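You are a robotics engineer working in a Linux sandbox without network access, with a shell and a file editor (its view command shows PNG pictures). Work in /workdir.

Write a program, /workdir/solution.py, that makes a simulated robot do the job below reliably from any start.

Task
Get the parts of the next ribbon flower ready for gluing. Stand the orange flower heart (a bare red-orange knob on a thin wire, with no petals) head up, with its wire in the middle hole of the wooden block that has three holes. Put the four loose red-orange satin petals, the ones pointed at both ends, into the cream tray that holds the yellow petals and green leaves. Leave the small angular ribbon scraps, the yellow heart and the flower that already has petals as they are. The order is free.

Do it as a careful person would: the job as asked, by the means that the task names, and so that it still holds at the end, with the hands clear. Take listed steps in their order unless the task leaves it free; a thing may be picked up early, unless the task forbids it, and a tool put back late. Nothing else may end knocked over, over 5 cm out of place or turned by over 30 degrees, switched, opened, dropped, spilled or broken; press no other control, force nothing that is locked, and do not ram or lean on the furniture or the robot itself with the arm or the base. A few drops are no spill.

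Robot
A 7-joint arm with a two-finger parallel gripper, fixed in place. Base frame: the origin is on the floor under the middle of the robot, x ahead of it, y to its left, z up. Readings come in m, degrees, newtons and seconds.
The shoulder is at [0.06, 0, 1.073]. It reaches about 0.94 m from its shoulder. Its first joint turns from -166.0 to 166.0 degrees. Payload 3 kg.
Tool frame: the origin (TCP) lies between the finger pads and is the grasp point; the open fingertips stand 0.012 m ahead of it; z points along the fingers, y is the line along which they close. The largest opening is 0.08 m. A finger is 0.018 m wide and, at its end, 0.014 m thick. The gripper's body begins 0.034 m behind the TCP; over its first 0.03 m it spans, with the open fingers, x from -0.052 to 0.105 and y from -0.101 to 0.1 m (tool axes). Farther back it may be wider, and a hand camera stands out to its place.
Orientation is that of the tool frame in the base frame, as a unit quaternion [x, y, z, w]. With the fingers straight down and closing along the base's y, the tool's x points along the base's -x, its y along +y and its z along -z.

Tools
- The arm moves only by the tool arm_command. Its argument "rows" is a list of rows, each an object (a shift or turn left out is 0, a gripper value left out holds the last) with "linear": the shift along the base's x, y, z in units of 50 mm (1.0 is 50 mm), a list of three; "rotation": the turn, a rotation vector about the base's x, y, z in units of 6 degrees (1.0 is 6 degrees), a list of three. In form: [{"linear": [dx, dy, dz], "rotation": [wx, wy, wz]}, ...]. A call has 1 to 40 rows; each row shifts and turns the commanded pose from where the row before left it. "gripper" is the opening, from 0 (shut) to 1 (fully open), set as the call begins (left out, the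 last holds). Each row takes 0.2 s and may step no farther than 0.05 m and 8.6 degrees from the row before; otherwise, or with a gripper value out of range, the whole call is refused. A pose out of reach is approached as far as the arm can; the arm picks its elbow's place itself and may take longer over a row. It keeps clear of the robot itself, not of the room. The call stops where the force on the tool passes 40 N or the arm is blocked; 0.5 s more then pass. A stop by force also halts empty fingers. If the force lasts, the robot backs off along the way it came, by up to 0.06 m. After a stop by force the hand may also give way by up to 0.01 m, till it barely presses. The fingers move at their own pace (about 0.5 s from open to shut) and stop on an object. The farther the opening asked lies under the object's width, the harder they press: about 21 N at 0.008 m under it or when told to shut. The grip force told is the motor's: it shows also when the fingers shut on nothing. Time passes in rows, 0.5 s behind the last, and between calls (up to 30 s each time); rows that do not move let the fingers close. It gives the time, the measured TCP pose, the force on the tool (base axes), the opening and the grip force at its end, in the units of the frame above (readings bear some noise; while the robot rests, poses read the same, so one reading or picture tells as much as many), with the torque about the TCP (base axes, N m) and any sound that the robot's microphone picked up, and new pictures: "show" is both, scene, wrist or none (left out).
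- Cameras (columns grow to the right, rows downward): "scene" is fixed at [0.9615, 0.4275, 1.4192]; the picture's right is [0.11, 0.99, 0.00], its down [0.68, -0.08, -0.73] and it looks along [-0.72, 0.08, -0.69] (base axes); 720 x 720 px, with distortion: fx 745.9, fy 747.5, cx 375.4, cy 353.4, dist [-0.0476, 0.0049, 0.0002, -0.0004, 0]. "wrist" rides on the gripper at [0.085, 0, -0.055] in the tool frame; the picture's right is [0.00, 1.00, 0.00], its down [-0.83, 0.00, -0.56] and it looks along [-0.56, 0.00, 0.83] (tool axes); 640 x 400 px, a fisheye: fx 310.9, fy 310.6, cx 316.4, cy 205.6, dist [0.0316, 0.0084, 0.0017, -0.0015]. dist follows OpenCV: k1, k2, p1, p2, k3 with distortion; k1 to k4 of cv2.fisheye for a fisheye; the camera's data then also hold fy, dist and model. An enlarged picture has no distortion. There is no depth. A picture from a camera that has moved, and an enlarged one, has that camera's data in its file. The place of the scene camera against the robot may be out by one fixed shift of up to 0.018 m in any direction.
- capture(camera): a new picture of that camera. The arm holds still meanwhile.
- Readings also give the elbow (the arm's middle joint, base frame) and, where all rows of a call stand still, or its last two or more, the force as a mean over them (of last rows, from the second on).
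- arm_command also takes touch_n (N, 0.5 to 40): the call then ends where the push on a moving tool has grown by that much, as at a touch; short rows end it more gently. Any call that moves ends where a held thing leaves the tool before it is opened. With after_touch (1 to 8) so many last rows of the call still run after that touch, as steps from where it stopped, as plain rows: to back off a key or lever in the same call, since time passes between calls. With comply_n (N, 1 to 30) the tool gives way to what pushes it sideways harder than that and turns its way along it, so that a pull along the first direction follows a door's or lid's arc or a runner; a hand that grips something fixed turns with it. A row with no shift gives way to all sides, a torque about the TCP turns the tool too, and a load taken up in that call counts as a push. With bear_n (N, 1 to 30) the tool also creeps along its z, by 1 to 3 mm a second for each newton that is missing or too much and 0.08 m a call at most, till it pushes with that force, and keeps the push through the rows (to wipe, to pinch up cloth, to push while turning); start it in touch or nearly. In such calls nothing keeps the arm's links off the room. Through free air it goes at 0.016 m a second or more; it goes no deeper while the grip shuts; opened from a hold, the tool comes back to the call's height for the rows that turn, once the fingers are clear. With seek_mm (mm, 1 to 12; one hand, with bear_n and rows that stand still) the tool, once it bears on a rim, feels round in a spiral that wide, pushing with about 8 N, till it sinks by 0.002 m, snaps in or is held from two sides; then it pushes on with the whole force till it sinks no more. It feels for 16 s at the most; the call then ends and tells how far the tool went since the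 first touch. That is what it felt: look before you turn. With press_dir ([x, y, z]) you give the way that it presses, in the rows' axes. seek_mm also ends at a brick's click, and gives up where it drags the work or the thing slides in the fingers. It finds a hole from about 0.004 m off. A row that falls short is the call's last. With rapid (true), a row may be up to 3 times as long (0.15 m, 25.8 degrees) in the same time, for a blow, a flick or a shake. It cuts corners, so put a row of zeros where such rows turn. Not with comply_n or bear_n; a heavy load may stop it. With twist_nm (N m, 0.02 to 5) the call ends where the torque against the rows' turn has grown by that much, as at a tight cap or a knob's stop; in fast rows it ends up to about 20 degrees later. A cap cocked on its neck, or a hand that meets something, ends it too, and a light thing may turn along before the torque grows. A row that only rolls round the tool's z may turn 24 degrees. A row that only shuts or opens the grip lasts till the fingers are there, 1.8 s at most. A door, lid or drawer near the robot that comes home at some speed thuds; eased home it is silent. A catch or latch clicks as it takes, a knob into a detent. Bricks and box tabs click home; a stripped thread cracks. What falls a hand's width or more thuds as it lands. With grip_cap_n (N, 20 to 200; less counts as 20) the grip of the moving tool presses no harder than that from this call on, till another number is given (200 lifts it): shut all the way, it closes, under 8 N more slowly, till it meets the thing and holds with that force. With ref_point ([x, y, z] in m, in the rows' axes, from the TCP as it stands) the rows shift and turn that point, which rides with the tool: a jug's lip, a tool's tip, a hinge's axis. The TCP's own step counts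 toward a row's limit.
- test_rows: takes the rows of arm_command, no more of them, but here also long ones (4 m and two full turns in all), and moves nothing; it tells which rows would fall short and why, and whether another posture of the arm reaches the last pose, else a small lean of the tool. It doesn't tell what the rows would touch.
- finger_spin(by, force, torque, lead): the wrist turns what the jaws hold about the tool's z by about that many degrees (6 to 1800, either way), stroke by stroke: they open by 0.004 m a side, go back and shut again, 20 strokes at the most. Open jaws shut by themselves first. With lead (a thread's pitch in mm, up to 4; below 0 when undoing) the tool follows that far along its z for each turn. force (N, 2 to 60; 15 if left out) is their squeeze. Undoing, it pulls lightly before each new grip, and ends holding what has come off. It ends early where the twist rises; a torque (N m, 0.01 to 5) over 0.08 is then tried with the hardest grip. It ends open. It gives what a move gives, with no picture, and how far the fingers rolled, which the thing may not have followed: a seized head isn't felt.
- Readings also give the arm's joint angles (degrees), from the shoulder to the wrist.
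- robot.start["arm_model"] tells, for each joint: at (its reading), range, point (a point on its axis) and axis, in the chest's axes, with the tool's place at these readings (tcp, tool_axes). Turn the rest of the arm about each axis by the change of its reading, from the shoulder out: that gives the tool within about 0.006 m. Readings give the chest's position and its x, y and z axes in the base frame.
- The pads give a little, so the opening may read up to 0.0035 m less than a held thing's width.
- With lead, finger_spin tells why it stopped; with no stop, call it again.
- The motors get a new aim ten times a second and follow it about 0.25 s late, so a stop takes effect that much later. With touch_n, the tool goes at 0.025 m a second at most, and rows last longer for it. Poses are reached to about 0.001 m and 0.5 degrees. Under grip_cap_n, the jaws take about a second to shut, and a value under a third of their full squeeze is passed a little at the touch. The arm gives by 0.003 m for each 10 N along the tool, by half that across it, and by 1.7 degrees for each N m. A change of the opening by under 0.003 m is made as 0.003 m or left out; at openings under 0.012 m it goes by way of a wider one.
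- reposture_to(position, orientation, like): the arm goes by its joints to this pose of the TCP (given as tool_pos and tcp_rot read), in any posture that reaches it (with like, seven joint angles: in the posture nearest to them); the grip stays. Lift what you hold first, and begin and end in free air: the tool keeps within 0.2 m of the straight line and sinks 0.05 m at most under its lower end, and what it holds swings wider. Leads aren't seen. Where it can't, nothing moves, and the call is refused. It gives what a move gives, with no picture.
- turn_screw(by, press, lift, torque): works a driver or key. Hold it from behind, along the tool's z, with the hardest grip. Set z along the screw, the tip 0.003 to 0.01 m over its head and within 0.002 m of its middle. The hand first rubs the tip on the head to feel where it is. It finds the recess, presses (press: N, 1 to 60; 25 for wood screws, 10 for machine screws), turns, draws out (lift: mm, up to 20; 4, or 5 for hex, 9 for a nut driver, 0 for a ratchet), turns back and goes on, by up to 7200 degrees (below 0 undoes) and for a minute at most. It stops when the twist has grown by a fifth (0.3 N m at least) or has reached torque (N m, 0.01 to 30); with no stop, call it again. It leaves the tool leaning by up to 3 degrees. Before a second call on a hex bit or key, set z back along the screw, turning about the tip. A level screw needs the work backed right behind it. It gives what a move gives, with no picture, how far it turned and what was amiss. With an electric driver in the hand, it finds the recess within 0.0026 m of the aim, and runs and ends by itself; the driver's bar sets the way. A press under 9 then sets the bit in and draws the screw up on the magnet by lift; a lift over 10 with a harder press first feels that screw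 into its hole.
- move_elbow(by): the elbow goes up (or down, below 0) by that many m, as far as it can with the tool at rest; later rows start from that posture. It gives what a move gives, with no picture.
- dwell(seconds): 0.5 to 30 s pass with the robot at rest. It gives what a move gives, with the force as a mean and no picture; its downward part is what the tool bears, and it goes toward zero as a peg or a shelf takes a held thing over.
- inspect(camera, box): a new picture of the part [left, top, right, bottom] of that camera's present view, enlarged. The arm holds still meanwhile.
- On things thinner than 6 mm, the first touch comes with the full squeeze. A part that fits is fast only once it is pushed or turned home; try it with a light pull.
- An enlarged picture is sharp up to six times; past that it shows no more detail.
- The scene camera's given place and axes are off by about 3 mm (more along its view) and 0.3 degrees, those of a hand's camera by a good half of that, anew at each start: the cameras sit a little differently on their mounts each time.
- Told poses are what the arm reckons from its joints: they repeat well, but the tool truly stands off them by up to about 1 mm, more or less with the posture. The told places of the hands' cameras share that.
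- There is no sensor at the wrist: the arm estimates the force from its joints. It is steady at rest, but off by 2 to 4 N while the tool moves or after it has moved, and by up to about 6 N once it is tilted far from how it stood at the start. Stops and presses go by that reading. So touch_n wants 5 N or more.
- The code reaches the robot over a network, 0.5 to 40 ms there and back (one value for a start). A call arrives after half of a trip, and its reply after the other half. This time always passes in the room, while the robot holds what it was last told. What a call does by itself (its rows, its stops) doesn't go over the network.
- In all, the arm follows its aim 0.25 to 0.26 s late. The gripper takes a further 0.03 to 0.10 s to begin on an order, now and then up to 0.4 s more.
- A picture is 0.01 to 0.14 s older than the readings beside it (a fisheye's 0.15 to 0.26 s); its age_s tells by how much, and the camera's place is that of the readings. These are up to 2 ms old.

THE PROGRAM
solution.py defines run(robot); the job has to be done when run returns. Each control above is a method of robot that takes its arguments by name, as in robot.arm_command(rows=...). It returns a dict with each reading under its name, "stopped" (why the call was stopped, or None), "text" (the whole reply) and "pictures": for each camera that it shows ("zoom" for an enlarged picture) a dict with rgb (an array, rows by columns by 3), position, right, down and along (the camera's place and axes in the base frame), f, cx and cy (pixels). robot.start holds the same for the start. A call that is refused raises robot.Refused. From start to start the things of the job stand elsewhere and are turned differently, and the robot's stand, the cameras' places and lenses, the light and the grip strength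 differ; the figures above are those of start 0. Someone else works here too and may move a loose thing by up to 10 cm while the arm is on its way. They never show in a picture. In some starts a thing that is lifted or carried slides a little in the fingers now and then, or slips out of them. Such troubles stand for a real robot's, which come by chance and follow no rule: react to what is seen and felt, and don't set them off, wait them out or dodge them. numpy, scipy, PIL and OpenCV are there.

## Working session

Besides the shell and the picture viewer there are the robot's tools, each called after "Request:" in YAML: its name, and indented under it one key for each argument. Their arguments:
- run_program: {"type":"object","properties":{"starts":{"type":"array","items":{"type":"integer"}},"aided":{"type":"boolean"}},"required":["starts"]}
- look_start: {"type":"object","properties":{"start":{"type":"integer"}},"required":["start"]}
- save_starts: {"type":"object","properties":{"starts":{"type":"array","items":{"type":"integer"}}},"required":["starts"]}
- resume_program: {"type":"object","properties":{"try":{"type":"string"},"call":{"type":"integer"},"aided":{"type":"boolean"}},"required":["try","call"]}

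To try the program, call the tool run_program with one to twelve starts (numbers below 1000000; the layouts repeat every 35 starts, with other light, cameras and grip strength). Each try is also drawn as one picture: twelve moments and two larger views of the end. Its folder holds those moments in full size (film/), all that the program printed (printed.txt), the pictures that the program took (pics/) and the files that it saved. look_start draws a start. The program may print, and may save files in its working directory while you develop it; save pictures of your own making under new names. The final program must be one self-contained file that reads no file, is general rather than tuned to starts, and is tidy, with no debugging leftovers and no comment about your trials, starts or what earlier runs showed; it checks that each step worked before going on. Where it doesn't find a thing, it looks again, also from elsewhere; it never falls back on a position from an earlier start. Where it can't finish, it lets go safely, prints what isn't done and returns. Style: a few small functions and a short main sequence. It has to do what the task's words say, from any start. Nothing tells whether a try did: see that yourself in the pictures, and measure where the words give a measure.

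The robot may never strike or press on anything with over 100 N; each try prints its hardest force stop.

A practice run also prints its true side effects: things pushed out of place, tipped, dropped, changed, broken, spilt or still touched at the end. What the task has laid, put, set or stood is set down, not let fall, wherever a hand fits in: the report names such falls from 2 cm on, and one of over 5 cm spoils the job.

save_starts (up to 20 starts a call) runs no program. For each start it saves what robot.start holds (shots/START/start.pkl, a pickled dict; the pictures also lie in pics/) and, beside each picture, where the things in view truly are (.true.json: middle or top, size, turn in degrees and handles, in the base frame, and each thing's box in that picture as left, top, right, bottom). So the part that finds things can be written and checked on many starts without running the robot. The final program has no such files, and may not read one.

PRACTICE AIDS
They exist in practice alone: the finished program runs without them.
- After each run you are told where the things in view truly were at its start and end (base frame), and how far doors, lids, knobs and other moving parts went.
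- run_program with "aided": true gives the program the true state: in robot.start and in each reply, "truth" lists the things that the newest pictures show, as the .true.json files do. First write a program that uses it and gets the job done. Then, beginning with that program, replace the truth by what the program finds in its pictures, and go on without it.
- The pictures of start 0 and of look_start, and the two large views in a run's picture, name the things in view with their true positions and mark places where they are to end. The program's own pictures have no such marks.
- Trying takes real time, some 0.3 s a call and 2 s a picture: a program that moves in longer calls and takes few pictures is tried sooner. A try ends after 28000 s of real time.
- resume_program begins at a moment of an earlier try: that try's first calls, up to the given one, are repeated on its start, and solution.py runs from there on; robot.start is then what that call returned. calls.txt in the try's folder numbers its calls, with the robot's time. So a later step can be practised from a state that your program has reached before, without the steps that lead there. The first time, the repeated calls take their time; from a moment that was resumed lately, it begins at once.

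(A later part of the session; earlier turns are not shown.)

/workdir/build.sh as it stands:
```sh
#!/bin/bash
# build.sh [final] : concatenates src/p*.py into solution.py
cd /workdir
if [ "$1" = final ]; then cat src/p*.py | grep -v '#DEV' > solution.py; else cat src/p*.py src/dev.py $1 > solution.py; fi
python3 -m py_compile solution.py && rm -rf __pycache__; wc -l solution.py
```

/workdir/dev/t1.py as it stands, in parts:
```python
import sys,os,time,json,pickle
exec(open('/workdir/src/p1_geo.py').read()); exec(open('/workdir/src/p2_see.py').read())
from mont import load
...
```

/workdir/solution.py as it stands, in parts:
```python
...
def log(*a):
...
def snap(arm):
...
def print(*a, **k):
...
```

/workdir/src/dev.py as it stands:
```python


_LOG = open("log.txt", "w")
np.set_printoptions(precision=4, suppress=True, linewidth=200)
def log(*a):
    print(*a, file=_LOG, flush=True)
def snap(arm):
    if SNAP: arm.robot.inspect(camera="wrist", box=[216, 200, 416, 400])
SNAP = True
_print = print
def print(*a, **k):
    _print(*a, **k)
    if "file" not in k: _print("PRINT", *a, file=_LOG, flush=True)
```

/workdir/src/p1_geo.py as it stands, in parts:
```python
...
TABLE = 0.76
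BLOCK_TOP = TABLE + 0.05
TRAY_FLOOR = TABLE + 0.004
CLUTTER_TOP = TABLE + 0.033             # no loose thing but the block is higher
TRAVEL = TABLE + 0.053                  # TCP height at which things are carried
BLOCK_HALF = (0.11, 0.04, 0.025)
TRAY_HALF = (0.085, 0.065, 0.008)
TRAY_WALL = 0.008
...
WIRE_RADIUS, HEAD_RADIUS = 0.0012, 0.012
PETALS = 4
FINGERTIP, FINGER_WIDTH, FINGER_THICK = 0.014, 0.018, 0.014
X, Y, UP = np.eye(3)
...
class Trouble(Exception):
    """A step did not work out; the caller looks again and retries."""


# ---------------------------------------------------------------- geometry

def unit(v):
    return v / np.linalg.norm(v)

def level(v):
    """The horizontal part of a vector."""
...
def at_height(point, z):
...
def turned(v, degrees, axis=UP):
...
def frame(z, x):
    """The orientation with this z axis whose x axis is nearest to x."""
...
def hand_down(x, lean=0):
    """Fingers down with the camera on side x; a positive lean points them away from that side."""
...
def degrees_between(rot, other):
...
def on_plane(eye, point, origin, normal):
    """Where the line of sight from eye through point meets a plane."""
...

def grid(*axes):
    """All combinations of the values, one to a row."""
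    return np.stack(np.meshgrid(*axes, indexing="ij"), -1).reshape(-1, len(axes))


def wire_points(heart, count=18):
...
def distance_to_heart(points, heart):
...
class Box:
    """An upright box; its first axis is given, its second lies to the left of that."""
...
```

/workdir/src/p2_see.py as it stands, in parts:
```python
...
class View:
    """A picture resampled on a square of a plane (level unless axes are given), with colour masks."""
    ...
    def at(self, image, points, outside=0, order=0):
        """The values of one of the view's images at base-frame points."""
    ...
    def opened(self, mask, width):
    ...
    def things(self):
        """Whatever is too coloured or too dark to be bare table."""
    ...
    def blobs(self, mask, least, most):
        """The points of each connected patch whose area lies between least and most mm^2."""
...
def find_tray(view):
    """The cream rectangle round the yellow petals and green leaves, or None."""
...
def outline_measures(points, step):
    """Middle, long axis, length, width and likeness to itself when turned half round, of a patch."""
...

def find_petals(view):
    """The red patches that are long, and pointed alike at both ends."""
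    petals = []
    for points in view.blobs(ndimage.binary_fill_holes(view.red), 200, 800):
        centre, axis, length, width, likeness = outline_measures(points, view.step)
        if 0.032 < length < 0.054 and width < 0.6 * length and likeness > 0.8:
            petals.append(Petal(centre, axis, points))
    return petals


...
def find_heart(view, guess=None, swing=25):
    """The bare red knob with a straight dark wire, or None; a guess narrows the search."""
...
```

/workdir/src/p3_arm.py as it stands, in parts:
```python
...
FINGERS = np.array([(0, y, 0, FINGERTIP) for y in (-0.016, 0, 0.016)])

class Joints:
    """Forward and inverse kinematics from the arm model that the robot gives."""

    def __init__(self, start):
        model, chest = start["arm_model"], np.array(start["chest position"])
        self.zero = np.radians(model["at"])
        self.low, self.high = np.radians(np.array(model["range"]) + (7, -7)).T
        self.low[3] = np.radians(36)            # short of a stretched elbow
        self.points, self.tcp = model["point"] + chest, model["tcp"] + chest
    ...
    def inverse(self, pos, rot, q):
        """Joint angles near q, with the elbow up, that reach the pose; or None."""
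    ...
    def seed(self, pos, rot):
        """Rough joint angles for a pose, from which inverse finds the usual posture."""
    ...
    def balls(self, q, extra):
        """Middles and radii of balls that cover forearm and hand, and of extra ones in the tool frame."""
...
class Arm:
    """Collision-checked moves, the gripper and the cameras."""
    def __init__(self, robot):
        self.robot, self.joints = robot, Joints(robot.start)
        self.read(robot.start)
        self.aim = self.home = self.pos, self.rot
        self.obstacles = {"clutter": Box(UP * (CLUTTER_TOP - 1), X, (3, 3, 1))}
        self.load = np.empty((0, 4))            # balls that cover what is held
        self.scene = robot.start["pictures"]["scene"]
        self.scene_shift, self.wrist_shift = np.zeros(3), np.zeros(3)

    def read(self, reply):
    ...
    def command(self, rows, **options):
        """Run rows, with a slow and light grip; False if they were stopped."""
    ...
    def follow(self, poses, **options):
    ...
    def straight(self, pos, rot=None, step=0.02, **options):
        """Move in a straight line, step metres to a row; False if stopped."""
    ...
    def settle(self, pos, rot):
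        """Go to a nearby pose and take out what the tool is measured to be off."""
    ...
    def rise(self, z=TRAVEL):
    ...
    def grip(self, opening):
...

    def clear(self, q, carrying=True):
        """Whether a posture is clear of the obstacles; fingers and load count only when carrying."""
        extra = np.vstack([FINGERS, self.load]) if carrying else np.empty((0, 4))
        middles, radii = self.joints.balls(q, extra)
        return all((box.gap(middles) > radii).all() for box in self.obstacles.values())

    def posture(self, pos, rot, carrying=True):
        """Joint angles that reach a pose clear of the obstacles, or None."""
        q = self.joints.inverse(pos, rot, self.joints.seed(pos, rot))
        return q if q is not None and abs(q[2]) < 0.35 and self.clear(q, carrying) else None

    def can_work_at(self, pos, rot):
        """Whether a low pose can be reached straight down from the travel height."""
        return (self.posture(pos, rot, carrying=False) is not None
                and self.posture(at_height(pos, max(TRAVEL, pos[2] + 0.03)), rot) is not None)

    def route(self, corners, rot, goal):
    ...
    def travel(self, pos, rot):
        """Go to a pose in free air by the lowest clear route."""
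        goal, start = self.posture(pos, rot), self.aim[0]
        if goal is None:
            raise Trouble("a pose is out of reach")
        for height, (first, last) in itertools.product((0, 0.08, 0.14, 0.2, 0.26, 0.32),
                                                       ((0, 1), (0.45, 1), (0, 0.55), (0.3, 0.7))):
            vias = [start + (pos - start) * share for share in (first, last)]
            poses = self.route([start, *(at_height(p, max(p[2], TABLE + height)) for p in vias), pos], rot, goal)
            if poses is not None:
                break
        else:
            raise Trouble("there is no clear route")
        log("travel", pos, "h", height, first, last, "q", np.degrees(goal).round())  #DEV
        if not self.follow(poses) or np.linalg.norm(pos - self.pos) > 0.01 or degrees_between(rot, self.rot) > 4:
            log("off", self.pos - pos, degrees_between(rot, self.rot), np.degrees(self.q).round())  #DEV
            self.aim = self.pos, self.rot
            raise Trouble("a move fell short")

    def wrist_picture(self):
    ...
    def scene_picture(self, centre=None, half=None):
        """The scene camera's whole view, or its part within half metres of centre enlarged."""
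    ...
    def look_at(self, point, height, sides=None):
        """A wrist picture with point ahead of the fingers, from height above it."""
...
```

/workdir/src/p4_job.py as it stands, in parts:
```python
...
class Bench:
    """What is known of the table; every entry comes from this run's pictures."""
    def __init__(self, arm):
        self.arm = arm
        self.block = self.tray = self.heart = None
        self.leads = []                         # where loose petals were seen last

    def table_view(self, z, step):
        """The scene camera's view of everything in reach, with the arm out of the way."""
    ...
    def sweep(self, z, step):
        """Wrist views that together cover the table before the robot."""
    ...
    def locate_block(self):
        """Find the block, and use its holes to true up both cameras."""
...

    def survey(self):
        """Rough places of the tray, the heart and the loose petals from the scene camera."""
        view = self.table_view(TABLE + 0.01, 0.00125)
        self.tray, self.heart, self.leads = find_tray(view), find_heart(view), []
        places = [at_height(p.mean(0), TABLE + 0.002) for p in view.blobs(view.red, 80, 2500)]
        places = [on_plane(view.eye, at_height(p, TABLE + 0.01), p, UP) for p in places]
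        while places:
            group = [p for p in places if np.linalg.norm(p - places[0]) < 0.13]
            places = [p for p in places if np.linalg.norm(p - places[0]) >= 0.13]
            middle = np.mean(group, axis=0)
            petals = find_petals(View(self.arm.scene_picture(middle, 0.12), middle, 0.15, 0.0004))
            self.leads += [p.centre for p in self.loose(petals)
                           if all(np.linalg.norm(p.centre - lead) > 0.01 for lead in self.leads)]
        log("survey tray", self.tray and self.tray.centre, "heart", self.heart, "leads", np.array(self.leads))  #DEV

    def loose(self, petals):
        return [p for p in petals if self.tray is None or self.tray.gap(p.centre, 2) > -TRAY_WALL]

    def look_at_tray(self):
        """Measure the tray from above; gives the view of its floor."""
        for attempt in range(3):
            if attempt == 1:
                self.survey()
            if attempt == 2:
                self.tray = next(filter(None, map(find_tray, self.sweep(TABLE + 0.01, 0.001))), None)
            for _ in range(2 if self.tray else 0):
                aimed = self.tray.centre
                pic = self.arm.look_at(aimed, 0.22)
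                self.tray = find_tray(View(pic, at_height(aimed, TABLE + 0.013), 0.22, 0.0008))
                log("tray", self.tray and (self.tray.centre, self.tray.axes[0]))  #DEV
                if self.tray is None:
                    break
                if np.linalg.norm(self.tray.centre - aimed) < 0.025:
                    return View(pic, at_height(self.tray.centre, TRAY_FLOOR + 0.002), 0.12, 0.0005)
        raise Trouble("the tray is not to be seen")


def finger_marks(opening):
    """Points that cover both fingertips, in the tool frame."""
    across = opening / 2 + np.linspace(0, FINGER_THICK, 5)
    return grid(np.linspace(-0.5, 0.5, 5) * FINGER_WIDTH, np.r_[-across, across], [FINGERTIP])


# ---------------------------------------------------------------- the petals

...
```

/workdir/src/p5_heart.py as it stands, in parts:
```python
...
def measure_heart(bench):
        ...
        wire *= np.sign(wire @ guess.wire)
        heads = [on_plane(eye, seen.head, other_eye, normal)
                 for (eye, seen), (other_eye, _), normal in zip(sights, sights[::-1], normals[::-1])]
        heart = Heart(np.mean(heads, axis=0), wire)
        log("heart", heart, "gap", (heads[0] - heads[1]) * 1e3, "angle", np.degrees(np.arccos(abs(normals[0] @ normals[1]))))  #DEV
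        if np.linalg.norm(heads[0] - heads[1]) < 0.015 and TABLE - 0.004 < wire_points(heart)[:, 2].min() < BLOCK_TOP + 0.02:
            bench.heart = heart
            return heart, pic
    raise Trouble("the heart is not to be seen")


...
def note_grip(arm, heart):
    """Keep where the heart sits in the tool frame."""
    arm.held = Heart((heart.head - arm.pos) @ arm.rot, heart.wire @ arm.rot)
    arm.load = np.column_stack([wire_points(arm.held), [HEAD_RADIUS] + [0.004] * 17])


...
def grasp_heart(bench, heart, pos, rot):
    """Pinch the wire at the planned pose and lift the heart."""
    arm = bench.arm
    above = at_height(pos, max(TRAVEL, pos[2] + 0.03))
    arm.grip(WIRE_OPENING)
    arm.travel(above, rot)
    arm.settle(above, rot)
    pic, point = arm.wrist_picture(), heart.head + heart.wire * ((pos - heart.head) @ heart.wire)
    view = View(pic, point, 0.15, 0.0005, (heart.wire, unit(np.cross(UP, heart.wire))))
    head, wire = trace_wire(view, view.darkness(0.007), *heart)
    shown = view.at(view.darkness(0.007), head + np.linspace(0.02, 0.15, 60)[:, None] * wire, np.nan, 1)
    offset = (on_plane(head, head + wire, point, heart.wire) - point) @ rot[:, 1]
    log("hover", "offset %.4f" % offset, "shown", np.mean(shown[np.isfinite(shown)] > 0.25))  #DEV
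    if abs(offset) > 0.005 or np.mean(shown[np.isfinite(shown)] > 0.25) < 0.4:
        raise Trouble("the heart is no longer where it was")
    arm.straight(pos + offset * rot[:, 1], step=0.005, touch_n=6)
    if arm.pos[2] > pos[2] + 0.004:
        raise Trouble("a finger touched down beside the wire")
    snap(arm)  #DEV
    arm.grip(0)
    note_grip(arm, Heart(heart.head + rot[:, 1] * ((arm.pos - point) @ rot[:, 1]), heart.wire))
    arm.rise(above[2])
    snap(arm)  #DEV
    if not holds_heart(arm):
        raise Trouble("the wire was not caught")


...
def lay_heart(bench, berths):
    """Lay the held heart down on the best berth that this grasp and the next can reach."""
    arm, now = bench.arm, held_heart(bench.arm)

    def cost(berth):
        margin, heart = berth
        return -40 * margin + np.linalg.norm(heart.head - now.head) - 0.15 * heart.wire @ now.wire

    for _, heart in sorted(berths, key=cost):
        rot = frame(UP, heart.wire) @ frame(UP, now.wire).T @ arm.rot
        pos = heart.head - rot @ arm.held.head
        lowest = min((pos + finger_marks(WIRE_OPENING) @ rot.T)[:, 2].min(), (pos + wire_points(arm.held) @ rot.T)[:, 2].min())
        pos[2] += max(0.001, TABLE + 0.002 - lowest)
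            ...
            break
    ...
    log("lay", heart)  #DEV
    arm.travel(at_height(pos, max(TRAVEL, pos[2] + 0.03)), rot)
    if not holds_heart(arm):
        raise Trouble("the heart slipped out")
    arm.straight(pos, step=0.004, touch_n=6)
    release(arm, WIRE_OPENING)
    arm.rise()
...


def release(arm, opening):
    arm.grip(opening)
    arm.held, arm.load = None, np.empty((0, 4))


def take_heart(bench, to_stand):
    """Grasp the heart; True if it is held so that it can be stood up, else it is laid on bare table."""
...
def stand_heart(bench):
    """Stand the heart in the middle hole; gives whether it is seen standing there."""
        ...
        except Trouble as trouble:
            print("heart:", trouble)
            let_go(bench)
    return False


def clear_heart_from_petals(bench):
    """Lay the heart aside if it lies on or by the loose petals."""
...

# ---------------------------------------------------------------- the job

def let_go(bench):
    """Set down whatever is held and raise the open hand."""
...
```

```bash
cd /workdir; python3 - <<'E'
s=open('src/p4_job.py').read()
i=s.index("# ---------------------------------------------------------------- the petals")
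open('src/p4_bench.py','w').write(s[:i])
h=open('src/p5_heart.py').read()
j=h.index("# ---------------------------------------------------------------- the job")
open('src/p6_heart.py','w').write(h[:j])
import os; os.makedirs('old',exist_ok=True); os.rename('src/p4_job.py','old/p4_job.py'); os.rename('src/p5_heart.py','old/p5_heart.py')

p='src/p3_arm.py'; s=open(p).read()
s=s.replace('''        self.obstacles = {"clutter": Box(UP * (CLUTTER_TOP - 1), X, (3, 3, 1))}
        self.load = np.empty((0, 4))            # balls that cover what is held
''','''        self.obstacles = {}
        self.held = None                        # the heart in the tool frame, while it is held
        self.taken_from = None                  # the pose at which the held thing was picked up
''')
s=s.replace('''    def clear(self, q, carrying=True):
        """Whether a posture is clear of the obstacles; fingers and load count only when carrying."""
        extra = np.vstack([FINGERS, self.load]) if carrying else np.empty((0, 4))
        middles, radii = self.joints.balls(q, extra)
        return all((box.gap(middles) > radii).all() for box in self.obstacles.values())

    def posture(self, pos, rot, carrying=True):
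        """Joint angles that reach a pose clear of the obstacles, or None."""
        q = self.joints.inverse(pos, rot, self.joints.seed(pos, rot))
        return q if q is not None and abs(q[2]) < 0.35 and self.clear(q, carrying) else None

    def can_work_at(self, pos, rot):
        """Whether a low pose can be reached straight down from the travel height."""
        return (self.posture(pos, rot, carrying=False) is not None
                and self.posture(at_height(pos, max(TRAVEL, pos[2] + 0.03)), rot) is not None)
''','''    def release(self, opening):
        self.grip(opening)
        self.held = self.taken_from = None

    def clear(self, q, working=False, floor=CLUTTER_TOP):
        """Whether a posture is clear of everything; when working, fingers and load may touch."""
        extra = FINGERS[:0] if working else FINGERS
        if self.held and not working:
            extra = np.vstack([extra, np.column_stack([wire_points(self.held), [HEAD_RADIUS] + [0.004] * 17])])
        middles, radii = self.joints.balls(q, extra)
        return (middles[:, 2] - radii).min() > floor and all((box.gap(middles) > radii).all()
                                                             for box in self.obstacles.values())

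    def posture(self, pos, rot, **limits):
        """Joint angles that reach a pose clear of everything, or None."""
        q = self.joints.inverse(pos, rot, self.joints.seed(pos, rot))
        return q if q is not None and abs(q[2]) < 0.35 and self.clear(q, **limits) else None

    def can_work_at(self, pos, rot, floor=CLUTTER_TOP):
        """Whether a low pose, and the hover over it, can be reached."""
        return (self.posture(pos, rot, working=True, floor=floor) is not None
                and self.posture(hover(pos, rot), rot) is not None)

    def lower_to(self, pos, rot):
        """Come down from the hover; False if something is met on the way."""
        self.settle(hover(pos, rot), rot)
        return self.straight(self.aim[0] + pos - self.pos, step=0.004, touch_n=7) or self.pos[2] < pos[2] + 0.003
''')
s=s.replace('''        if not self.follow(poses) or np.linalg.norm(pos - self.pos) > 0.01 or degrees_between(rot, self.rot) > 4:
''','''        if self.follow(poses) and 0.005 < np.linalg.norm(pos - self.pos) < 0.03:
            log("lag", self.pos - pos)  #DEV
            self.command([{}] * 3)
            self.settle(pos, rot)
        if np.linalg.norm(pos - self.pos) > 0.005 or degrees_between(rot, self.rot) > 4:
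''')
s=s.replace('''class Joints:''','''def hover(pos, rot):
    """Where the hand waits, drawn back along its fingers, before it goes down to a pose."""
    return pos + rot[:, 2] / rot[2, 2] * max(TRAVEL - pos[2], 0.03)


def finger_marks(opening, ahead=FINGERTIP):
    """Points that cover both fingertips, in the tool frame."""
    across = opening / 2 + np.linspace(0, FINGER_THICK, 5)
    return grid(np.linspace(-0.5, 0.5, 5) * FINGER_WIDTH, np.r_[-across, across], [ahead])


class Joints:''')
open(p,'w').write(s)

p='src/p4_bench.py'; s=open(p).read()
s=s[:s.index("def finger_marks")]
open(p,'w').write(s)
E
cat > src/p5_petals.py <<'E'
# ---------------------------------------------------------------- the petals

PETAL_MARGIN, PETAL_RELEASE = 0.006, 0.022      # of the opening over a petal's width; the opening to let go


def petals_in_tray(view, tray):
    """How many red petals lie on the tray's floor; touching ones are told by their area."""
    patches = [p for p in view.blobs(view.red, 130, 3000) if tray.gap(p.mean(0), 2) < -TRAY_WALL]
    log("areas", [round(len(p) * view.step ** 2 * 1e6) for p in patches])  #DEV
    return sum(max(1, int(len(p) * view.step ** 2 / 440e-6 + 0.35)) for p in patches)


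def find_loose_petals(bench):
    """A close view and the loose petals in it; looks further and further round for them."""
    for attempt in range(3):
        if attempt == 1:
            bench.survey()
        if attempt == 2:
            swept = (bench.loose_petals(view) for view in bench.sweep(TABLE + 0.002, 0.0005))
            bench.leads = [p.centre for p in next(filter(None, swept), [])]
        while bench.leads:
            group = [p for p in bench.leads if np.linalg.norm(p - bench.leads[0]) < 0.1]
            bench.leads = [p for p in bench.leads if np.linalg.norm(p - bench.leads[0]) >= 0.1]
            middle = np.mean(group, axis=0)
            view = View(bench.arm.look_at(middle, 0.135), middle, 0.16, 0.0004)
            petals = bench.loose_petals(view, any_shape=attempt > 0)
            if petals:
                bench.leads += [p.centre for p in petals]
                return view, petals
    raise Missing("no loose petal is to be seen")


def pinch_place(petal, rot):
    """The TCP and the width for a pinch across a petal."""
    x, y = ((petal.points - petal.centre) @ rot).T[:2]
    y = y[np.abs(x) < FINGER_WIDTH / 2 + 0.002]
    return at_height(petal.centre + rot[:, 1] * (y.min() + y.max()) / 2, TABLE + FINGERTIP), np.ptp(y)


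def plan_pinch(bench, view, petals):
    """The petal that is easiest to pinch from straight above and the hand's orientation, or None."""
    room, reds, options = bench.room_in(view), view.room(view.red), []
    for petal, twist in itertools.product(petals, (0, 12, -12, 180, 192, 168)):
        rot = hand_down(turned(petal.axis, twist))
        pos, width = pinch_place(petal, rot)
        marks = pos + finger_marks(width + PETAL_MARGIN) @ rot.T
        if room(marks).min() > 0.003 and bench.arm.can_work_at(pos, rot):
            cost = (abs(twist % 180 > 0) + 4 * np.mean(view.at(reds, marks, 1) < 0.001)
                    + 700 * max(0, 0.006 - room(marks).min()) + degrees_between(rot, bench.arm.rot) / 400)
            options.append((cost, petal, rot))
    return min(options, key=lambda option: option[0])[1:] if options else None


def plan_press(bench, petal, room):
    """The most upright pose with the shut fingertips on the petal and clear of all else, or None."""
    out, across = unit(level(petal.centre - bench.arm.joints.points[0])), np.cross(UP, petal.axis)
    turns = [hand_down(side) for side in (across, -across)]
    turns += [hand_down(turned(out, a), -lean) for lean in range(4, 29, 4) for a in (0, 25, -25)]
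    for rot, along, aside in itertools.product(turns, (0, 0.008, -0.008), (0, 0.004, -0.004)):
        leaning = rot[2, 2] > -0.999
        edge = rot @ (-FINGER_WIDTH / 2 * leaning, 0, FINGERTIP)
        point = petal.centre + along * petal.axis + aside * across - 0.002 * out * leaning
        pos = at_height(point, TABLE + 0.001) - edge
        marks = pos + np.vstack([finger_marks(0), finger_marks(0.004, -0.003)]) @ rot.T
        if room(marks).min() > 0.002 and bench.arm.can_work_at(pos, rot, TRAY_TOP + 0.006):
            return pos, rot, marks
    return None


def plan_slide(bench, view, petal):
    """A pose that presses on the petal and a shift to where it can be pinched, or None."""
    room = bench.room_in(view)
    press = plan_press(bench, petal, room)
    if press is None:
        return None
    pos, rot, marks = press
    others = view.red & (np.linalg.norm(view.points - petal.centre, axis=-1) > 0.028)
    reds, upright = view.room(others), hand_down(petal.axis)
    place, width = pinch_place(petal, upright)
    fingers = place + finger_marks(width + PETAL_MARGIN) @ upright.T
    swept = np.vstack([marks, petal.points[::60]])
    shifts = grid(*[np.arange(-0.13, 0.131, 0.005)] * 2, [0])
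    shifts = shifts[room(fingers + shifts[:, None]).min(1) > 0.007]
    ways = swept + (shifts[:, None] * np.linspace(0.1, 1, 10)[:, None])[:, :, None]
    least = room(ways).min((1, 2))
    cost = (np.linalg.norm(shifts, axis=1) + 3 * np.maximum(0, 0.012 - room(fingers + shifts[:, None]).min(1))
            + 5 * np.maximum(0, 0.006 - least) + 0.3 * (view.at(reds, ways, 1) < 0.003).mean((1, 2)))
    out = unit(level(petal.centre - bench.arm.joints.points[0]))
    limit = np.linalg.norm(level(place + shifts - bench.arm.joints.points[0]), axis=1) < UPRIGHT_REACH
    for i in np.argsort(cost):
        if limit[i] and least[i] > 0.002 and bench.arm.can_work_at(pos + shifts[i], rot, TRAY_TOP + 0.006):
            log("slide", petal.centre, "by", shifts[i], "lean %.0f" % np.degrees(np.arccos(-rot[2, 2])), "least %.4f" % least[i], "cost %.3f" % cost[i])  #DEV
            return pos, rot, shifts[i]
    return None


def hover_over_petal(bench, petal, pos, rot):
    """Go to the hover over a pose, and see there that the petal still lies in its place."""
    bench.arm.travel(hover(pos, rot), rot)
    view = View(bench.arm.wrist_picture(), petal.centre, 0.06, 0.0003)
    for now in find_petals(view, any_shape=True):
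        log("hover over", petal.centre, (now.centre - petal.centre) * 1e3, "%.0f" % np.degrees(np.arccos(min(1, abs(now.axis @ petal.axis)))))  #DEV
        if np.linalg.norm(now.centre - petal.centre) < 0.006 and abs(now.axis @ petal.axis) > 0.9:
            return now
    raise Trouble("the petal is no longer where it was")


def slide_petal(bench, view, petals):
    """Drag a petal that is too far away or hemmed in to where it can be pinched."""
    arm = bench.arm
    for petal in sorted(petals, key=lambda p: np.linalg.norm(p.centre - arm.joints.points[0])):
        plan = plan_slide(bench, view, petal)
        if plan:
            break
    else:
        raise Missing("no petal can be reached where it lies")
    pos, rot, shift = plan
    arm.grip(0)
    hover_over_petal(bench, petal, pos, rot)
    if not arm.lower_to(pos, rot):
        raise Trouble("the fingers did not get down to the petal")
    snap(arm)  #DEV
    arm.straight(arm.aim[0] + shift, step=0.004, touch_n=12)
    snap(arm)  #DEV
    arm.rise()
    arm.grip(PETAL_RELEASE)
    bench.leads = [p + shift * (np.linalg.norm(p - petal.centre) < 0.01) for p in bench.leads]


def holds_petal(arm):
    """Whether some red shows in the gap between the fingertips."""
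    between = arm.pos + arm.rot[:, 2] * (FINGERTIP - 0.003)
    view = View(arm.wrist_picture(), between, 0.025, 0.0005, arm.rot[:, :2].T)
    gap = between + grid(np.linspace(-0.02, 0.012, 33), np.linspace(-0.005, 0.005, 21), [0]) @ arm.rot.T
    share = view.at(view.warm > 0.35, gap).mean()
    log("held %.2f" % share)  #DEV
    return share > 0.05


def pick_petal(bench):
    """Pinch a loose petal, after sliding it if need be; gives its outline in the tool frame."""
    arm = bench.arm
    for _ in range(4):
        view, petals = find_loose_petals(bench)
        plan = plan_pinch(bench, view, petals)
        if plan:
            break
        slide_petal(bench, view, petals)
    else:
        raise Trouble("the petal does not come within reach")
    petal, rot = plan
    pos, width = pinch_place(petal, rot)
    arm.grip(width + PETAL_MARGIN)
    petal = hover_over_petal(bench, petal, pos, rot)
    pos, width = pinch_place(petal, rot)
    if width + PETAL_MARGIN > arm.opening + 0.002:
        arm.grip(width + PETAL_MARGIN + 0.001)
    if not arm.lower_to(pos - UP * 0.0007, rot):
        raise Trouble("a finger did not get down to the table")
    log("down", (arm.pos - pos) * 1e3, "width %.4f" % width, arm.opening)  #DEV
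    snap(arm)  #DEV
    arm.grip(max(0.7 * width, 0.009))
    arm.taken_from = pos + UP * 0.002, rot
    arm.rise()
    snap(arm)  #DEV
    if not holds_petal(arm):
        raise Trouble("the petal was not caught")
    bench.leads = [p for p in bench.leads if np.linalg.norm(p - petal.centre) > 0.015]
    return (petal.points[::40] - pos) @ rot


def plan_spot(bench, view, outline):
    """TCP and orientation that lay the held petal on the freest part of the tray's floor."""
    arm, tray, options = bench.arm, bench.tray, []
    others, reds = view.room(view.yellow | view.green), view.room(view.red)
    spots = grid(np.arange(-0.06, 0.061, 0.004), np.arange(-0.04, 0.041, 0.004), [0]) @ tray.axes
    spots += at_height(tray.centre, TRAY_FLOOR + FINGERTIP + 0.0055)
    for angle in range(0, 360, 15):
        rot = hand_down(turned(tray.axes[0], angle))
        cover, marks = (spots[:, None] + p @ rot.T for p in (outline, finger_marks(PETAL_RELEASE)))
        fits = (tray.gap(cover, 2).max(1) < -TRAY_WALL - 0.004) & (tray.gap(marks, 2).max(1) < -TRAY_WALL - 0.003)
        if bench.heart:
            fits[fits] = distance_to_heart(marks[fits], bench.heart).min(1) > 0.012
        cost = (np.clip(1 - view.at(others, cover) / 0.004, 0, 1).mean(1)
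                + 8 * np.clip(1 - view.at(reds, cover) / 0.007, 0, 1).mean(1)
                + 0.3 * (view.at(reds, marks) == 0).mean(1) + degrees_between(rot, arm.rot) / 1e4)
        options += [(cost[i], spots[i], rot) for i in np.flatnonzero(fits)]
    for cost, pos, rot in sorted(options, key=lambda option: option[0])[:400]:
        if arm.can_work_at(pos, rot):
            log("spot", pos, "cost %.2f" % cost)  #DEV
            return pos, rot
    raise Trouble("no spot in the tray can be reached")


def tray_unmoved(arm, view):
    """Whether the leaves and yellow petals in sight lie where the earlier view has them."""
    now = View(arm.wrist_picture(), view.points.mean((0, 1)), 0.12, 0.001)
    marks = now.points[now.opened(now.yellow | now.green, 0.004)]
    share = np.mean(view.at(view.room(view.yellow | view.green), marks, 1) < 0.004) if len(marks) else 0
    log("tray unmoved", len(marks), share)  #DEV
    return len(marks) > 100 and share > 0.7


def place_petal(bench, view, outline):
    """Lay the held petal in the tray, of which view is the latest look."""
    arm = bench.arm
    for _ in range(3):
        pos, rot = plan_spot(bench, view, outline)
        arm.travel(hover(pos, rot), rot)
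        if tray_unmoved(arm, view):
            break
        view = bench.look_at_tray()
    else:
        raise Trouble("the tray does not stand still")
    holds_petal(arm)  #DEV
    if not arm.lower_to(pos, rot):
        raise Trouble("the fingers did not get down into the tray")
    arm.release(PETAL_RELEASE)
    snap(arm)  #DEV
    arm.rise()


def fill_tray(bench):
    """Move petals until the tray shows all four; gives how many it shows."""
    count, misses = 0, 0
    for rounds_left in range(3 * PETALS + 2, -1, -1):
        try:
            view = bench.look_at_tray()
            count = petals_in_tray(view, bench.tray)
            log("in tray", count)  #DEV
            if count >= PETALS or not rounds_left or misses > 1:
                break
            place_petal(bench, view, pick_petal(bench))
        except Trouble as trouble:
            misses += isinstance(trouble, Missing)
            recover(bench, trouble)
    return count


E
cat > src/p7_main.py <<'E'
# ---------------------------------------------------------------- the job

def recover(bench, trouble):
    """Say what went wrong, put back whatever is held, and raise the open hand."""
    arm = bench.arm
    print("Looking again:", trouble)
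    if arm.taken_from:
        pos, rot = arm.taken_from
        try:
            arm.travel(hover(pos, rot), rot)
            arm.lower_to(pos, rot)
        except Trouble:
            arm.straight(at_height(arm.aim[0], TABLE + FINGERTIP), step=0.004, touch_n=7)
    arm.release(PETAL_RELEASE)
    arm.rise()


def find_bench(bench):
    """Find the block and take a first look round; False if that fails."""
    for _ in range(4):
        try:
            bench.locate_block()
            bench.survey()
            return True
        except Trouble as trouble:
            recover(bench, trouble)
    return False


def run(robot):
    bench = Bench(Arm(robot))
    if not find_bench(bench):
        print("Not done: the block was not found, so nothing was moved.")
        return
    clear_heart_from_petals(bench)
    fill_tray(bench)
    standing = stand_heart(bench)
    count = fill_tray(bench)
    if count < PETALS:
        print(f"Not done: only {count} of the {PETALS} petals lie in the tray.")
    if not standing:
        print("Not done: the heart does not stand in the middle hole.")
    log("RESULT", count, standing)  #DEV
E
python3 - <<'E'
p='/workdir/src/p1_geo.py'; s=open(p).read()
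s=s.replace("TRAY_FLOOR = TABLE + 0.004\n","TRAY_FLOOR, TRAY_TOP = TABLE + 0.004, TABLE + 0.016\n")
s=s.replace("BLOCK_HALF =","UPRIGHT_REACH = 0.785                   # how far out the fingers still reach the table straight down\nBLOCK_HALF =",1)
s=s.replace('''the caller looks again and retries."""
''','''the caller looks again and retries."""


class Missing(Trouble):
    """A thing was not found, or is out of reach, even after looking round."""
''')
open(p,'w').write(s)

p='/workdir/src/p2_see.py'; s=open(p).read()
s=s.replace('''def find_petals(view):
    """The red patches that are long, and pointed alike at both ends."""
    petals = []
    for points in view.blobs(ndimage.binary_fill_holes(view.red), 200, 800):
        centre, axis, length, width, likeness = outline_measures(points, view.step)
        if 0.032 < length < 0.054 and width < 0.6 * length and likeness > 0.8:
''','''def find_petals(view, any_shape=False):
    """The red patches that are long, and pointed alike at both ends; or all of about that size."""
    petals = []
    for points in view.blobs(ndimage.binary_fill_holes(view.red), 90 if any_shape else 200, 1300):
        centre, axis, length, width, likeness = outline_measures(points, view.step)
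        if any_shape or 0.032 < length < 0.054 and width < 0.6 * length and likeness > 0.8:
''')
open(p,'w').write(s)

p='/workdir/src/p4_bench.py'; s=open(p).read()
a=s.index("    def survey(self):"); b=s.index("    def look_at_tray")
s=s[:a]+'''    def survey(self):
        """Rough places of the tray, the heart and the loose petals from the scene camera."""
        view = self.table_view(TABLE + 0.01, 0.00125)
        self.tray, self.heart, self.leads = find_tray(view), find_heart(view), []
        places = [on_plane(view.eye, p.mean(0), UP * (TABLE + 0.002), UP) for p in view.blobs(view.red, 60, 2500)]
        rest = list(places)
        while rest:
            middle = np.mean([p for p in rest if np.linalg.norm(p - rest[0]) < 0.13], axis=0)
            rest = [p for p in rest if np.linalg.norm(p - rest[0]) >= 0.13]
            close = View(self.arm.scene_picture(middle, 0.12), middle, 0.15, 0.0004)
            self.leads += [p.centre for p in self.loose_petals(close, self.scraps is not None)
                           if not near(p.centre, self.leads, 0.01)]
        if self.scraps is None and len(self.leads) >= PETALS:
            self.scraps = [p for p in places if not near(p, self.leads, 0.02)]
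        log("survey tray", self.tray and self.tray.centre, "heart", self.heart, "leads", np.array(self.leads).round(3).tolist())  #DEV

    def loose_petals(self, view, any_shape=False):
        """The petals outside the tray; with any_shape also red things that were not there at first."""
        petals = find_petals(view)
        if any_shape and self.scraps is not None:
            known = [p.centre for p in petals] + self.scraps + ([self.heart.head] if self.heart else [])
            petals += [p for p in find_petals(view, True) if not near(p.centre, known, 0.025)]
        return [p for p in petals if self.tray is None or self.tray.gap(p.centre, 2) > -TRAY_WALL]

    def room_in(self, view):
        """A function that gives how far points are from all that the fingers must not touch."""
        image = view.room(view.things() & (view.room(view.red) > 0.002) | ~view.seen)
        spots = view.points[::4, ::4]
        fixed = np.min([box.gap(spots, 2) for box in filter(None, (self.block, self.tray))], axis=0)
        if self.heart:
            fixed = np.minimum(fixed, np.linalg.norm(level(spots - self.heart.head), axis=-1) - 1.5 * HEAD_RADIUS)
        image = np.minimum(image, np.kron(fixed, np.ones((4, 4)))[:len(image), :len(image)])
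        return lambda points: view.at(image, points)

'''+s[b:]
s=s.replace('''        self.leads = []                         # where loose petals were seen last
''','''        self.leads = []                         # where loose petals were seen last
        self.scraps = None                      # where the other red things lay at first
''')
s=s.replace('raise Trouble("the tray is not to be seen")','raise Missing("the tray is not to be seen")')
open(p,'w').write(s)

p='/workdir/src/p1_geo.py'; s=open(p).read()
s=s.replace('''def grid(*axes):''','''def near(point, places, distance):
    return any(np.linalg.norm(level(point - place)) < distance for place in places)


def grid(*axes):''')
open(p,'w').write(s)

p='/workdir/src/p6_heart.py'; s=open(p).read()
s=s.replace('''    arm.load = np.column_stack([wire_points(arm.held), [HEAD_RADIUS] + [0.004] * 17])
''','')
s=s.replace('''def release(arm, opening):
    arm.grip(opening)
    arm.held, arm.load = None, np.empty((0, 4))


''','')
s=s.replace("release(arm, ","arm.release(")
s=s.replace("carrying=False","working=True")
s=s.replace('''            print("heart:", trouble)
            let_go(bench)
''','''            recover(bench, trouble)
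''')
s=s.replace("    above = at_height(pos, max(TRAVEL, pos[2] + 0.03))\n","    above = hover(pos, rot)\n")
s=s.replace('''    arm.straight(pos + offset * rot[:, 1], step=0.005, touch_n=6)
    if arm.pos[2] > pos[2] + 0.004:
''','''    if not arm.lower_to(pos + offset * rot[:, 1], rot):
''')
s=s.replace('''    arm.grip(0)
    note_grip''','''    arm.grip(0)
    arm.taken_from = arm.pos + UP * 0.001, rot
    note_grip''')
s=s.replace("arm.travel(at_height(pos, max(TRAVEL, pos[2] + 0.03)), rot)","arm.travel(hover(pos, rot), rot)")
s=s.replace('''    arm.straight(pos, step=0.004, touch_n=6)
''','''    arm.lower_to(pos, rot)
''')
s=s.replace('raise Trouble("the heart is not to be seen")','raise Missing("the heart is not to be seen")')
open(p,'w').write(s)
E
cd /workdir; ./build.sh; python3 -m pyflakes solution.py 2>/dev/null | head
```

```text
1313 solution.py
```

```bash
cd /workdir; python3 - <<'E'
p='/workdir/src/p5_petals.py'; s=open(p).read()
s=s.replace('''    shifts = shifts[room(fingers + shifts[:, None]).min(1) > 0.007]
''','''    reach = np.linalg.norm(level(place + shifts - bench.arm.joints.points[0]), axis=1)
    shifts = shifts[(reach < UPRIGHT_REACH) & (room(fingers + shifts[:, None]).min(1) > 0.007)]
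''')
s=s.replace('''    out = unit(level(petal.centre - bench.arm.joints.points[0]))
    limit = np.linalg.norm(level(place + shifts - bench.arm.joints.points[0]), axis=1) < UPRIGHT_REACH
    for i in np.argsort(cost):
        if limit[i] and least''','''    for i in np.argsort(cost)[:200]:
        if least''')
s=s.replace("+ 5 * np.maximum(0, 0.006 - least) +","+ 5 * np.maximum(0, 0.006 - least) + (least < 0.002) +")
open(p,'w').write(s)
E
./build.sh
```

```text
1312 solution.py
```

Request:
run_program:
  starts: [0,7,13]

```text
start 0: the program ran to its end; ended at 243 s after 163 calls; force stops 0; side effects: none; picture: runs/014_start0/film.png
truly, at the start (base frame, m): flower heart middle [0.56, 0.479, 0.775], turned 77.0 degrees; ribbon petal middle [0.513, 0.619, 0.761], its own corners [[0.525, 0.623, 0.76], [0.508, 0.627, 0.761], [0.503, 0.616, 0.761], [0.522, 0.611, 0.761]], 100% lying open; petal tray top [0.411, 0.513, 0.764], turned 56.0 degrees; ribbon petal middle [0.489, 0.686, 0.762], its own corners [[0.478, 0.682, 0.762], [0.485, 0.678, 0.762], [0.508, 0.677, 0.76], [0.478, 0.699, 0.76]], 100% lying open; ribbon petal middle [0.47, 0.626, 0.762], its own corners [[0.461, 0.634, 0.761], [0.468, 0.617, 0.762], [0.478, 0.623, 0.761], [0.472, 0.637, 0.761]], 100% lying open; ribbon petal middle [0.516, 0.653, 0.761], its own corners [[0.524, 0.658, 0.762], [0.51, 0.664, 0.761], [0.504, 0.649, 0.76], [0.517, 0.643, 0.76]], 100% lying open; flower stand middle [0.219, 0.474, 0.785], turned 45.0 degrees; ribbon petal middle [0.348, 0.517, 0.766], its own corners [[0.354, 0.507, 0.765], [0.356, 0.528, 0.765], [0.344, 0.529, 0.765], [0.34, 0.505, 0.764]], 100% lying open; ribbon petal middle [0.392, 0.5, 0.766], its own corners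 [[0.389, 0.514, 0.765], [0.382, 0.491, 0.765], [0.394, 0.486, 0.765], [0.401, 0.506, 0.765]], 100% lying open
truly, at the end (base frame, m): flower heart middle [0.222, 0.476, 0.864], turned 68.0 degrees; centre flower stand hole top [0.219, 0.474, 0.772], turned 45.0 degrees; ribbon petal middle [0.437, 0.53, 0.766], its own corners [[0.442, 0.541, 0.765], [0.427, 0.53, 0.765], [0.431, 0.52, 0.765], [0.448, 0.531, 0.765]], 100% lying open; petal tray top [0.411, 0.513, 0.764], turned 56.0 degrees; ribbon petal middle [0.405, 0.478, 0.767], its own corners [[0.404, 0.467, 0.765], [0.411, 0.471, 0.765], [0.422, 0.491, 0.767], [0.389, 0.474, 0.766]], 100% lying open; ribbon petal middle [0.367, 0.531, 0.767], its own corners [[0.358, 0.54, 0.765], [0.366, 0.522, 0.765], [0.374, 0.527, 0.765], [0.367, 0.541, 0.765]], 91% lying open; ribbon petal middle [0.419, 0.507, 0.766], its own corners [[0.429, 0.511, 0.765], [0.416, 0.518, 0.765], [0.407, 0.505, 0.766], [0.419, 0.498, 0.764]], 100% lying open; ribbon petal middle [0.391, 0.5, 0.766], its own corners [[0.389, 0.514, 0.765], [0.382, 0.491, 0.765], [0.393, 0.486, 0.765], [0.401, 0.506, 0.765]], 100% lying open; petal tray middle [0.411, 0.513, 0.768], turned 56.0 degrees; ribbon petal middle [0.416, 0.543, 0.766], its own corners [[0.419, 0.532, 0.766], [0.427, 0.551, 0.766], [0.415, 0.557, 0.764], [0.405, 0.535, 0.764]], 100% lying open; ribbon leaf middle [0.451, 0.485, 0.766], its own corners [[0.468, 0.483, 0.765], [0.443, 0.5, 0.765], [0.435, 0.487, 0.765], [0.459, 0.471, 0.765]], 100% lying open; ribbon leaf middle [0.432, 0.456, 0.766], its own corners [[0.448, 0.452, 0.764], [0.425, 0.471, 0.765], [0.416, 0.46, 0.766], [0.439, 0.441, 0.765]], 100% lying open; ribbon petal middle [0.348, 0.517, 0.766], its own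 corners [[0.354, 0.507, 0.765], [0.356, 0.528, 0.765], [0.344, 0.529, 0.765], [0.34, 0.505, 0.764]], 100% lying open; ribbon petal middle [0.386, 0.561, 0.766], its own corners [[0.389, 0.572, 0.766], [0.371, 0.561, 0.765], [0.378, 0.55, 0.765], [0.399, 0.561, 0.764]], 100% lying open; ribbon leaf middle [0.471, 0.514, 0.766], its own corners [[0.487, 0.513, 0.765], [0.461, 0.527, 0.765], [0.455, 0.515, 0.765], [0.481, 0.501, 0.765]], 100% lying open; flower stand middle [0.219, 0.474, 0.785], turned 45.0 degrees

start 7: the program ran to its end; ended at 414 s after 252 calls; force stops 0; side effects: none; picture: runs/014_start7/film.png
truly, at the start (base frame, m): flower heart middle [0.361, 0.676, 0.775], turned -146.0 degrees; centre flower stand hole top [0.255, 0.509, 0.772], turned 45.0 degrees; ribbon petal middle [0.549, 0.654, 0.761], its own corners [[0.561, 0.658, 0.76], [0.543, 0.662, 0.761], [0.538, 0.652, 0.761], [0.557, 0.646, 0.761]], 100% lying open; petal tray top [0.449, 0.551, 0.764], turned -166.0 degrees; ribbon petal middle [0.524, 0.721, 0.762], its own corners [[0.513, 0.717, 0.762], [0.52, 0.713, 0.762], [0.543, 0.712, 0.76], [0.514, 0.734, 0.76]], 100% lying open; ribbon petal middle [0.505, 0.662, 0.762], its own corners [[0.496, 0.67, 0.761], [0.503, 0.652, 0.762], [0.513, 0.658, 0.761], [0.507, 0.672, 0.761]], 100% lying open; ribbon petal middle [0.551, 0.688, 0.761], its own corners [[0.56, 0.694, 0.762], [0.546, 0.699, 0.761], [0.539, 0.684, 0.76], [0.552, 0.679, 0.76]], 100% lying open; ribbon petal middle [0.435, 0.498, 0.766], its own corners [[0.426, 0.492, 0.766], [0.446, 0.489, 0.765], [0.448, 0.502, 0.765], [0.425, 0.507, 0.764]], 100% lying open; ribbon petal middle [0.493, 0.506, 0.766], its own corners [[0.495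, 0.517, 0.765], [0.479, 0.503, 0.765], [0.488, 0.494, 0.765], [0.506, 0.509, 0.764]], 100% lying open; ribbon petal middle [0.425, 0.532, 0.766], its own corners [[0.43, 0.542, 0.766], [0.411, 0.533, 0.765], [0.416, 0.521, 0.765], [0.438, 0.53, 0.765]], 100% lying open; ribbon petal middle [0.472, 0.547, 0.766], its own corners [[0.464, 0.536, 0.765], [0.485, 0.548, 0.765], [0.479, 0.559, 0.765], [0.461, 0.549, 0.765]], 100% lying open; petal tray middle [0.449, 0.551, 0.768], turned -166.0 degrees; flower stand middle [0.255, 0.509, 0.785], turned 45.0 degrees; ribbon leaf middle [0.403, 0.59, 0.766], its own corners [[0.392, 0.601, 0.765], [0.402, 0.574, 0.765], [0.415, 0.579, 0.765], [0.405, 0.606, 0.765]], 100% lying open; ribbon leaf middle [0.438, 0.598, 0.766], its own corners [[0.427, 0.611, 0.765], [0.433, 0.582, 0.765], [0.448, 0.586, 0.765], [0.441, 0.614, 0.765]], 100% lying open; ribbon leaf middle [0.471, 0.607, 0.766], its own corners [[0.463, 0.621, 0.764], [0.466, 0.591, 0.765], [0.48, 0.593, 0.767], [0.477, 0.622, 0.765]], 100% lying open
truly, at the end (base frame, m): flower heart middle [0.253, 0.515, 0.864], turned 149.0 degrees; centre flower stand hole top [0.255, 0.509, 0.772], turned 45.0 degrees; ribbon petal middle [0.465, 0.568, 0.767], its own corners [[0.477, 0.569, 0.766], [0.461, 0.576, 0.765], [0.454, 0.567, 0.766], [0.473, 0.559, 0.766]], 100% lying open; petal tray top [0.449, 0.551, 0.764], turned -167.0 degrees; ribbon petal middle [0.524, 0.721, 0.762], its own corners [[0.513, 0.717, 0.762], [0.52, 0.713, 0.762], [0.543, 0.712, 0.76], [0.514, 0.734, 0.76]], 100% lying open; ribbon petal middle [0.429, 0.572, 0.767], its own corners [[0.419, 0.579, 0.765], [0.428, 0.563, 0.765], [0.437, 0.569, 0.765], [0.429, 0.582, 0.765]], 100%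 lying open; ribbon petal middle [0.551, 0.688, 0.761], its own corners [[0.56, 0.694, 0.762], [0.546, 0.699, 0.761], [0.539, 0.684, 0.76], [0.552, 0.679, 0.76]], 100% lying open; ribbon petal middle [0.425, 0.532, 0.766], its own corners [[0.43, 0.542, 0.766], [0.411, 0.534, 0.765], [0.416, 0.522, 0.765], [0.439, 0.531, 0.765]], 100% lying open; ribbon petal middle [0.472, 0.547, 0.766], its own corners [[0.464, 0.536, 0.765], [0.485, 0.548, 0.765], [0.48, 0.559, 0.765], [0.461, 0.55, 0.765]], 100% lying open; petal tray middle [0.449, 0.551, 0.768], turned -167.0 degrees; ribbon petal middle [0.435, 0.499, 0.766], its own corners [[0.426, 0.493, 0.766], [0.446, 0.489, 0.765], [0.448, 0.502, 0.765], [0.425, 0.508, 0.764]], 100% lying open; ribbon leaf middle [0.438, 0.599, 0.766], its own corners [[0.428, 0.612, 0.765], [0.434, 0.583, 0.765], [0.449, 0.586, 0.765], [0.442, 0.615, 0.765]], 100% lying open; ribbon petal middle [0.493, 0.506, 0.766], its own corners [[0.495, 0.517, 0.765], [0.48, 0.503, 0.765], [0.488, 0.494, 0.765], [0.506, 0.509, 0.764]], 100% lying open; ribbon leaf middle [0.404, 0.591, 0.766], its own corners [[0.393, 0.602, 0.765], [0.402, 0.574, 0.765], [0.416, 0.579, 0.765], [0.406, 0.607, 0.765]], 100% lying open; ribbon leaf middle [0.472, 0.607, 0.766], its own corners [[0.464, 0.621, 0.764], [0.466, 0.592, 0.765], [0.481, 0.594, 0.767], [0.477, 0.623, 0.765]], 100% lying open; flower stand middle [0.255, 0.509, 0.785], turned 45.0 degrees
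Looking again: no petal can be reached where it lies
Looking again: the petal was not caught
Looking again: no petal can be reached where it lies
Looking again: the wire was not caught
Looking again: there is no room to lay the heart down
Looking again: there is no room to lay the heart down
Looking again: no petal can be reached where it lies
Looking again: no petal can be reached where it lies
Not done: only 2 of the 4 petals lie in the tray.

start 13: the program ran to its end; ended at 557 s after 374 calls; force stops 0; side effects: none; picture: runs/014_start13/film.png
truly, at the start (base frame, m): flower heart middle [0.394, 0.563, 0.775], turned -141.0 degrees; centre flower stand hole top [0.29, 0.403, 0.772], turned 45.0 degrees; ribbon petal middle [0.584, 0.548, 0.761], its own corners [[0.596, 0.552, 0.76], [0.579, 0.556, 0.761], [0.573, 0.546, 0.761], [0.593, 0.54, 0.761]], 100% lying open; petal tray top [0.493, 0.448, 0.764], turned -160.0 degrees; ribbon petal middle [0.56, 0.615, 0.762], its own corners [[0.549, 0.611, 0.762], [0.555, 0.607, 0.762], [0.579, 0.606, 0.76], [0.549, 0.628, 0.76]], 100% lying open; ribbon petal middle [0.54, 0.556, 0.762], its own corners [[0.531, 0.564, 0.761], [0.538, 0.546, 0.762], [0.549, 0.552, 0.761], [0.543, 0.566, 0.761]], 100% lying open; ribbon petal middle [0.586, 0.582, 0.761], its own corners [[0.595, 0.588, 0.762], [0.581, 0.593, 0.761], [0.575, 0.578, 0.76], [0.588, 0.573, 0.76]], 100% lying open; flower stand middle [0.29, 0.403, 0.785], turned 45.0 degrees
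truly, at the end (base frame, m): flower heart middle [0.394, 0.563, 0.775], turned -141.0 degrees; centre flower stand hole top [0.29, 0.403, 0.772], turned 45.0 degrees; ribbon petal middle [0.455, 0.45, 0.767], its own corners [[0.465, 0.456, 0.765], [0.448, 0.454, 0.765], [0.446, 0.446, 0.766], [0.466, 0.448, 0.766]], 89% lying open; petal tray top [0.493, 0.448, 0.764], turned -160.0 degrees; ribbon petal middle [0.505, 0.409, 0.767], its own corners [[0.498, 0.419, 0.765], [0.502, 0.4, 0.765], [0.511, 0.404, 0.765], [0.508, 0.418, 0.765]], 100% lying open; ribbon petal middle [0.513, 0.467, 0.767], its own corners [[0.52, 0.473, 0.766], [0.505, 0.475, 0.765], [0.502, 0.461, 0.767], [0.516, 0.459, 0.764]], 100% lying open; ribbon petal middle [0.471, 0.426, 0.766], its own corners [[0.474, 0.437, 0.766], [0.457, 0.426, 0.765], [0.463, 0.415, 0.765], [0.484, 0.426, 0.765]], 100% lying open; ribbon petal middle [0.516, 0.446, 0.766], its own corners [[0.509, 0.434, 0.765], [0.529, 0.448, 0.765], [0.522, 0.459, 0.765], [0.505, 0.447, 0.765]], 100% lying open; petal tray middle [0.493, 0.448, 0.768], turned -160.0 degrees; ribbon petal middle [0.485, 0.394, 0.766], its own corners [[0.476, 0.387, 0.766], [0.496, 0.386, 0.765], [0.497, 0.399, 0.765], [0.473, 0.402, 0.764]], 100% lying open; ribbon leaf middle [0.476, 0.494, 0.766], its own corners [[0.465, 0.505, 0.765], [0.474, 0.477, 0.765], [0.489, 0.482, 0.765], [0.479, 0.51, 0.765]], 100% lying open; ribbon leaf middle [0.443, 0.482, 0.766], its own corners [[0.431, 0.492, 0.765], [0.444, 0.465, 0.765], [0.456, 0.472, 0.765], [0.443, 0.498, 0.765]], 100% lying open; ribbon petal middle [0.541, 0.407, 0.766], its own corners [[0.542, 0.418, 0.765], [0.528, 0.403, 0.765], [0.537, 0.395, 0.765], [0.554, 0.412, 0.764]],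 100% lying open; ribbon leaf middle [0.509, 0.506, 0.766], its own corners [[0.499, 0.519, 0.764], [0.505, 0.49, 0.765], [0.519, 0.493, 0.767], [0.513, 0.522, 0.765]], 100% lying open; flower stand middle [0.29, 0.403, 0.785], turned 45.0 degrees; ribbon roll middle [0.684, 0.55, 0.772], turned -45.0 degrees
truly, parts that move: lamp head turns from 0 (shut) to 55 (open) degrees: 0 at the start, 0 to 0 on the way, 0 at the end
Looking again: the petal was not caught
Looking again: no loose petal is to be seen
Looking again: no loose petal is to be seen
Looking again: the heart is no longer where it was
Looking again: the heart is no longer where it was
Looking again: the heart is no longer where it was
Looking again: the heart is no longer where it was
Looking again: the wire was not caught
Looking again: the heart is no longer where it was
Looking again: the heart is no longer where it was
Looking again: no loose petal is to be seen
Looking again: no loose petal is to be seen
Not done: only 3 of the 4 petals lie in the tray.
Not done: the heart does not stand in the middle hole.
```

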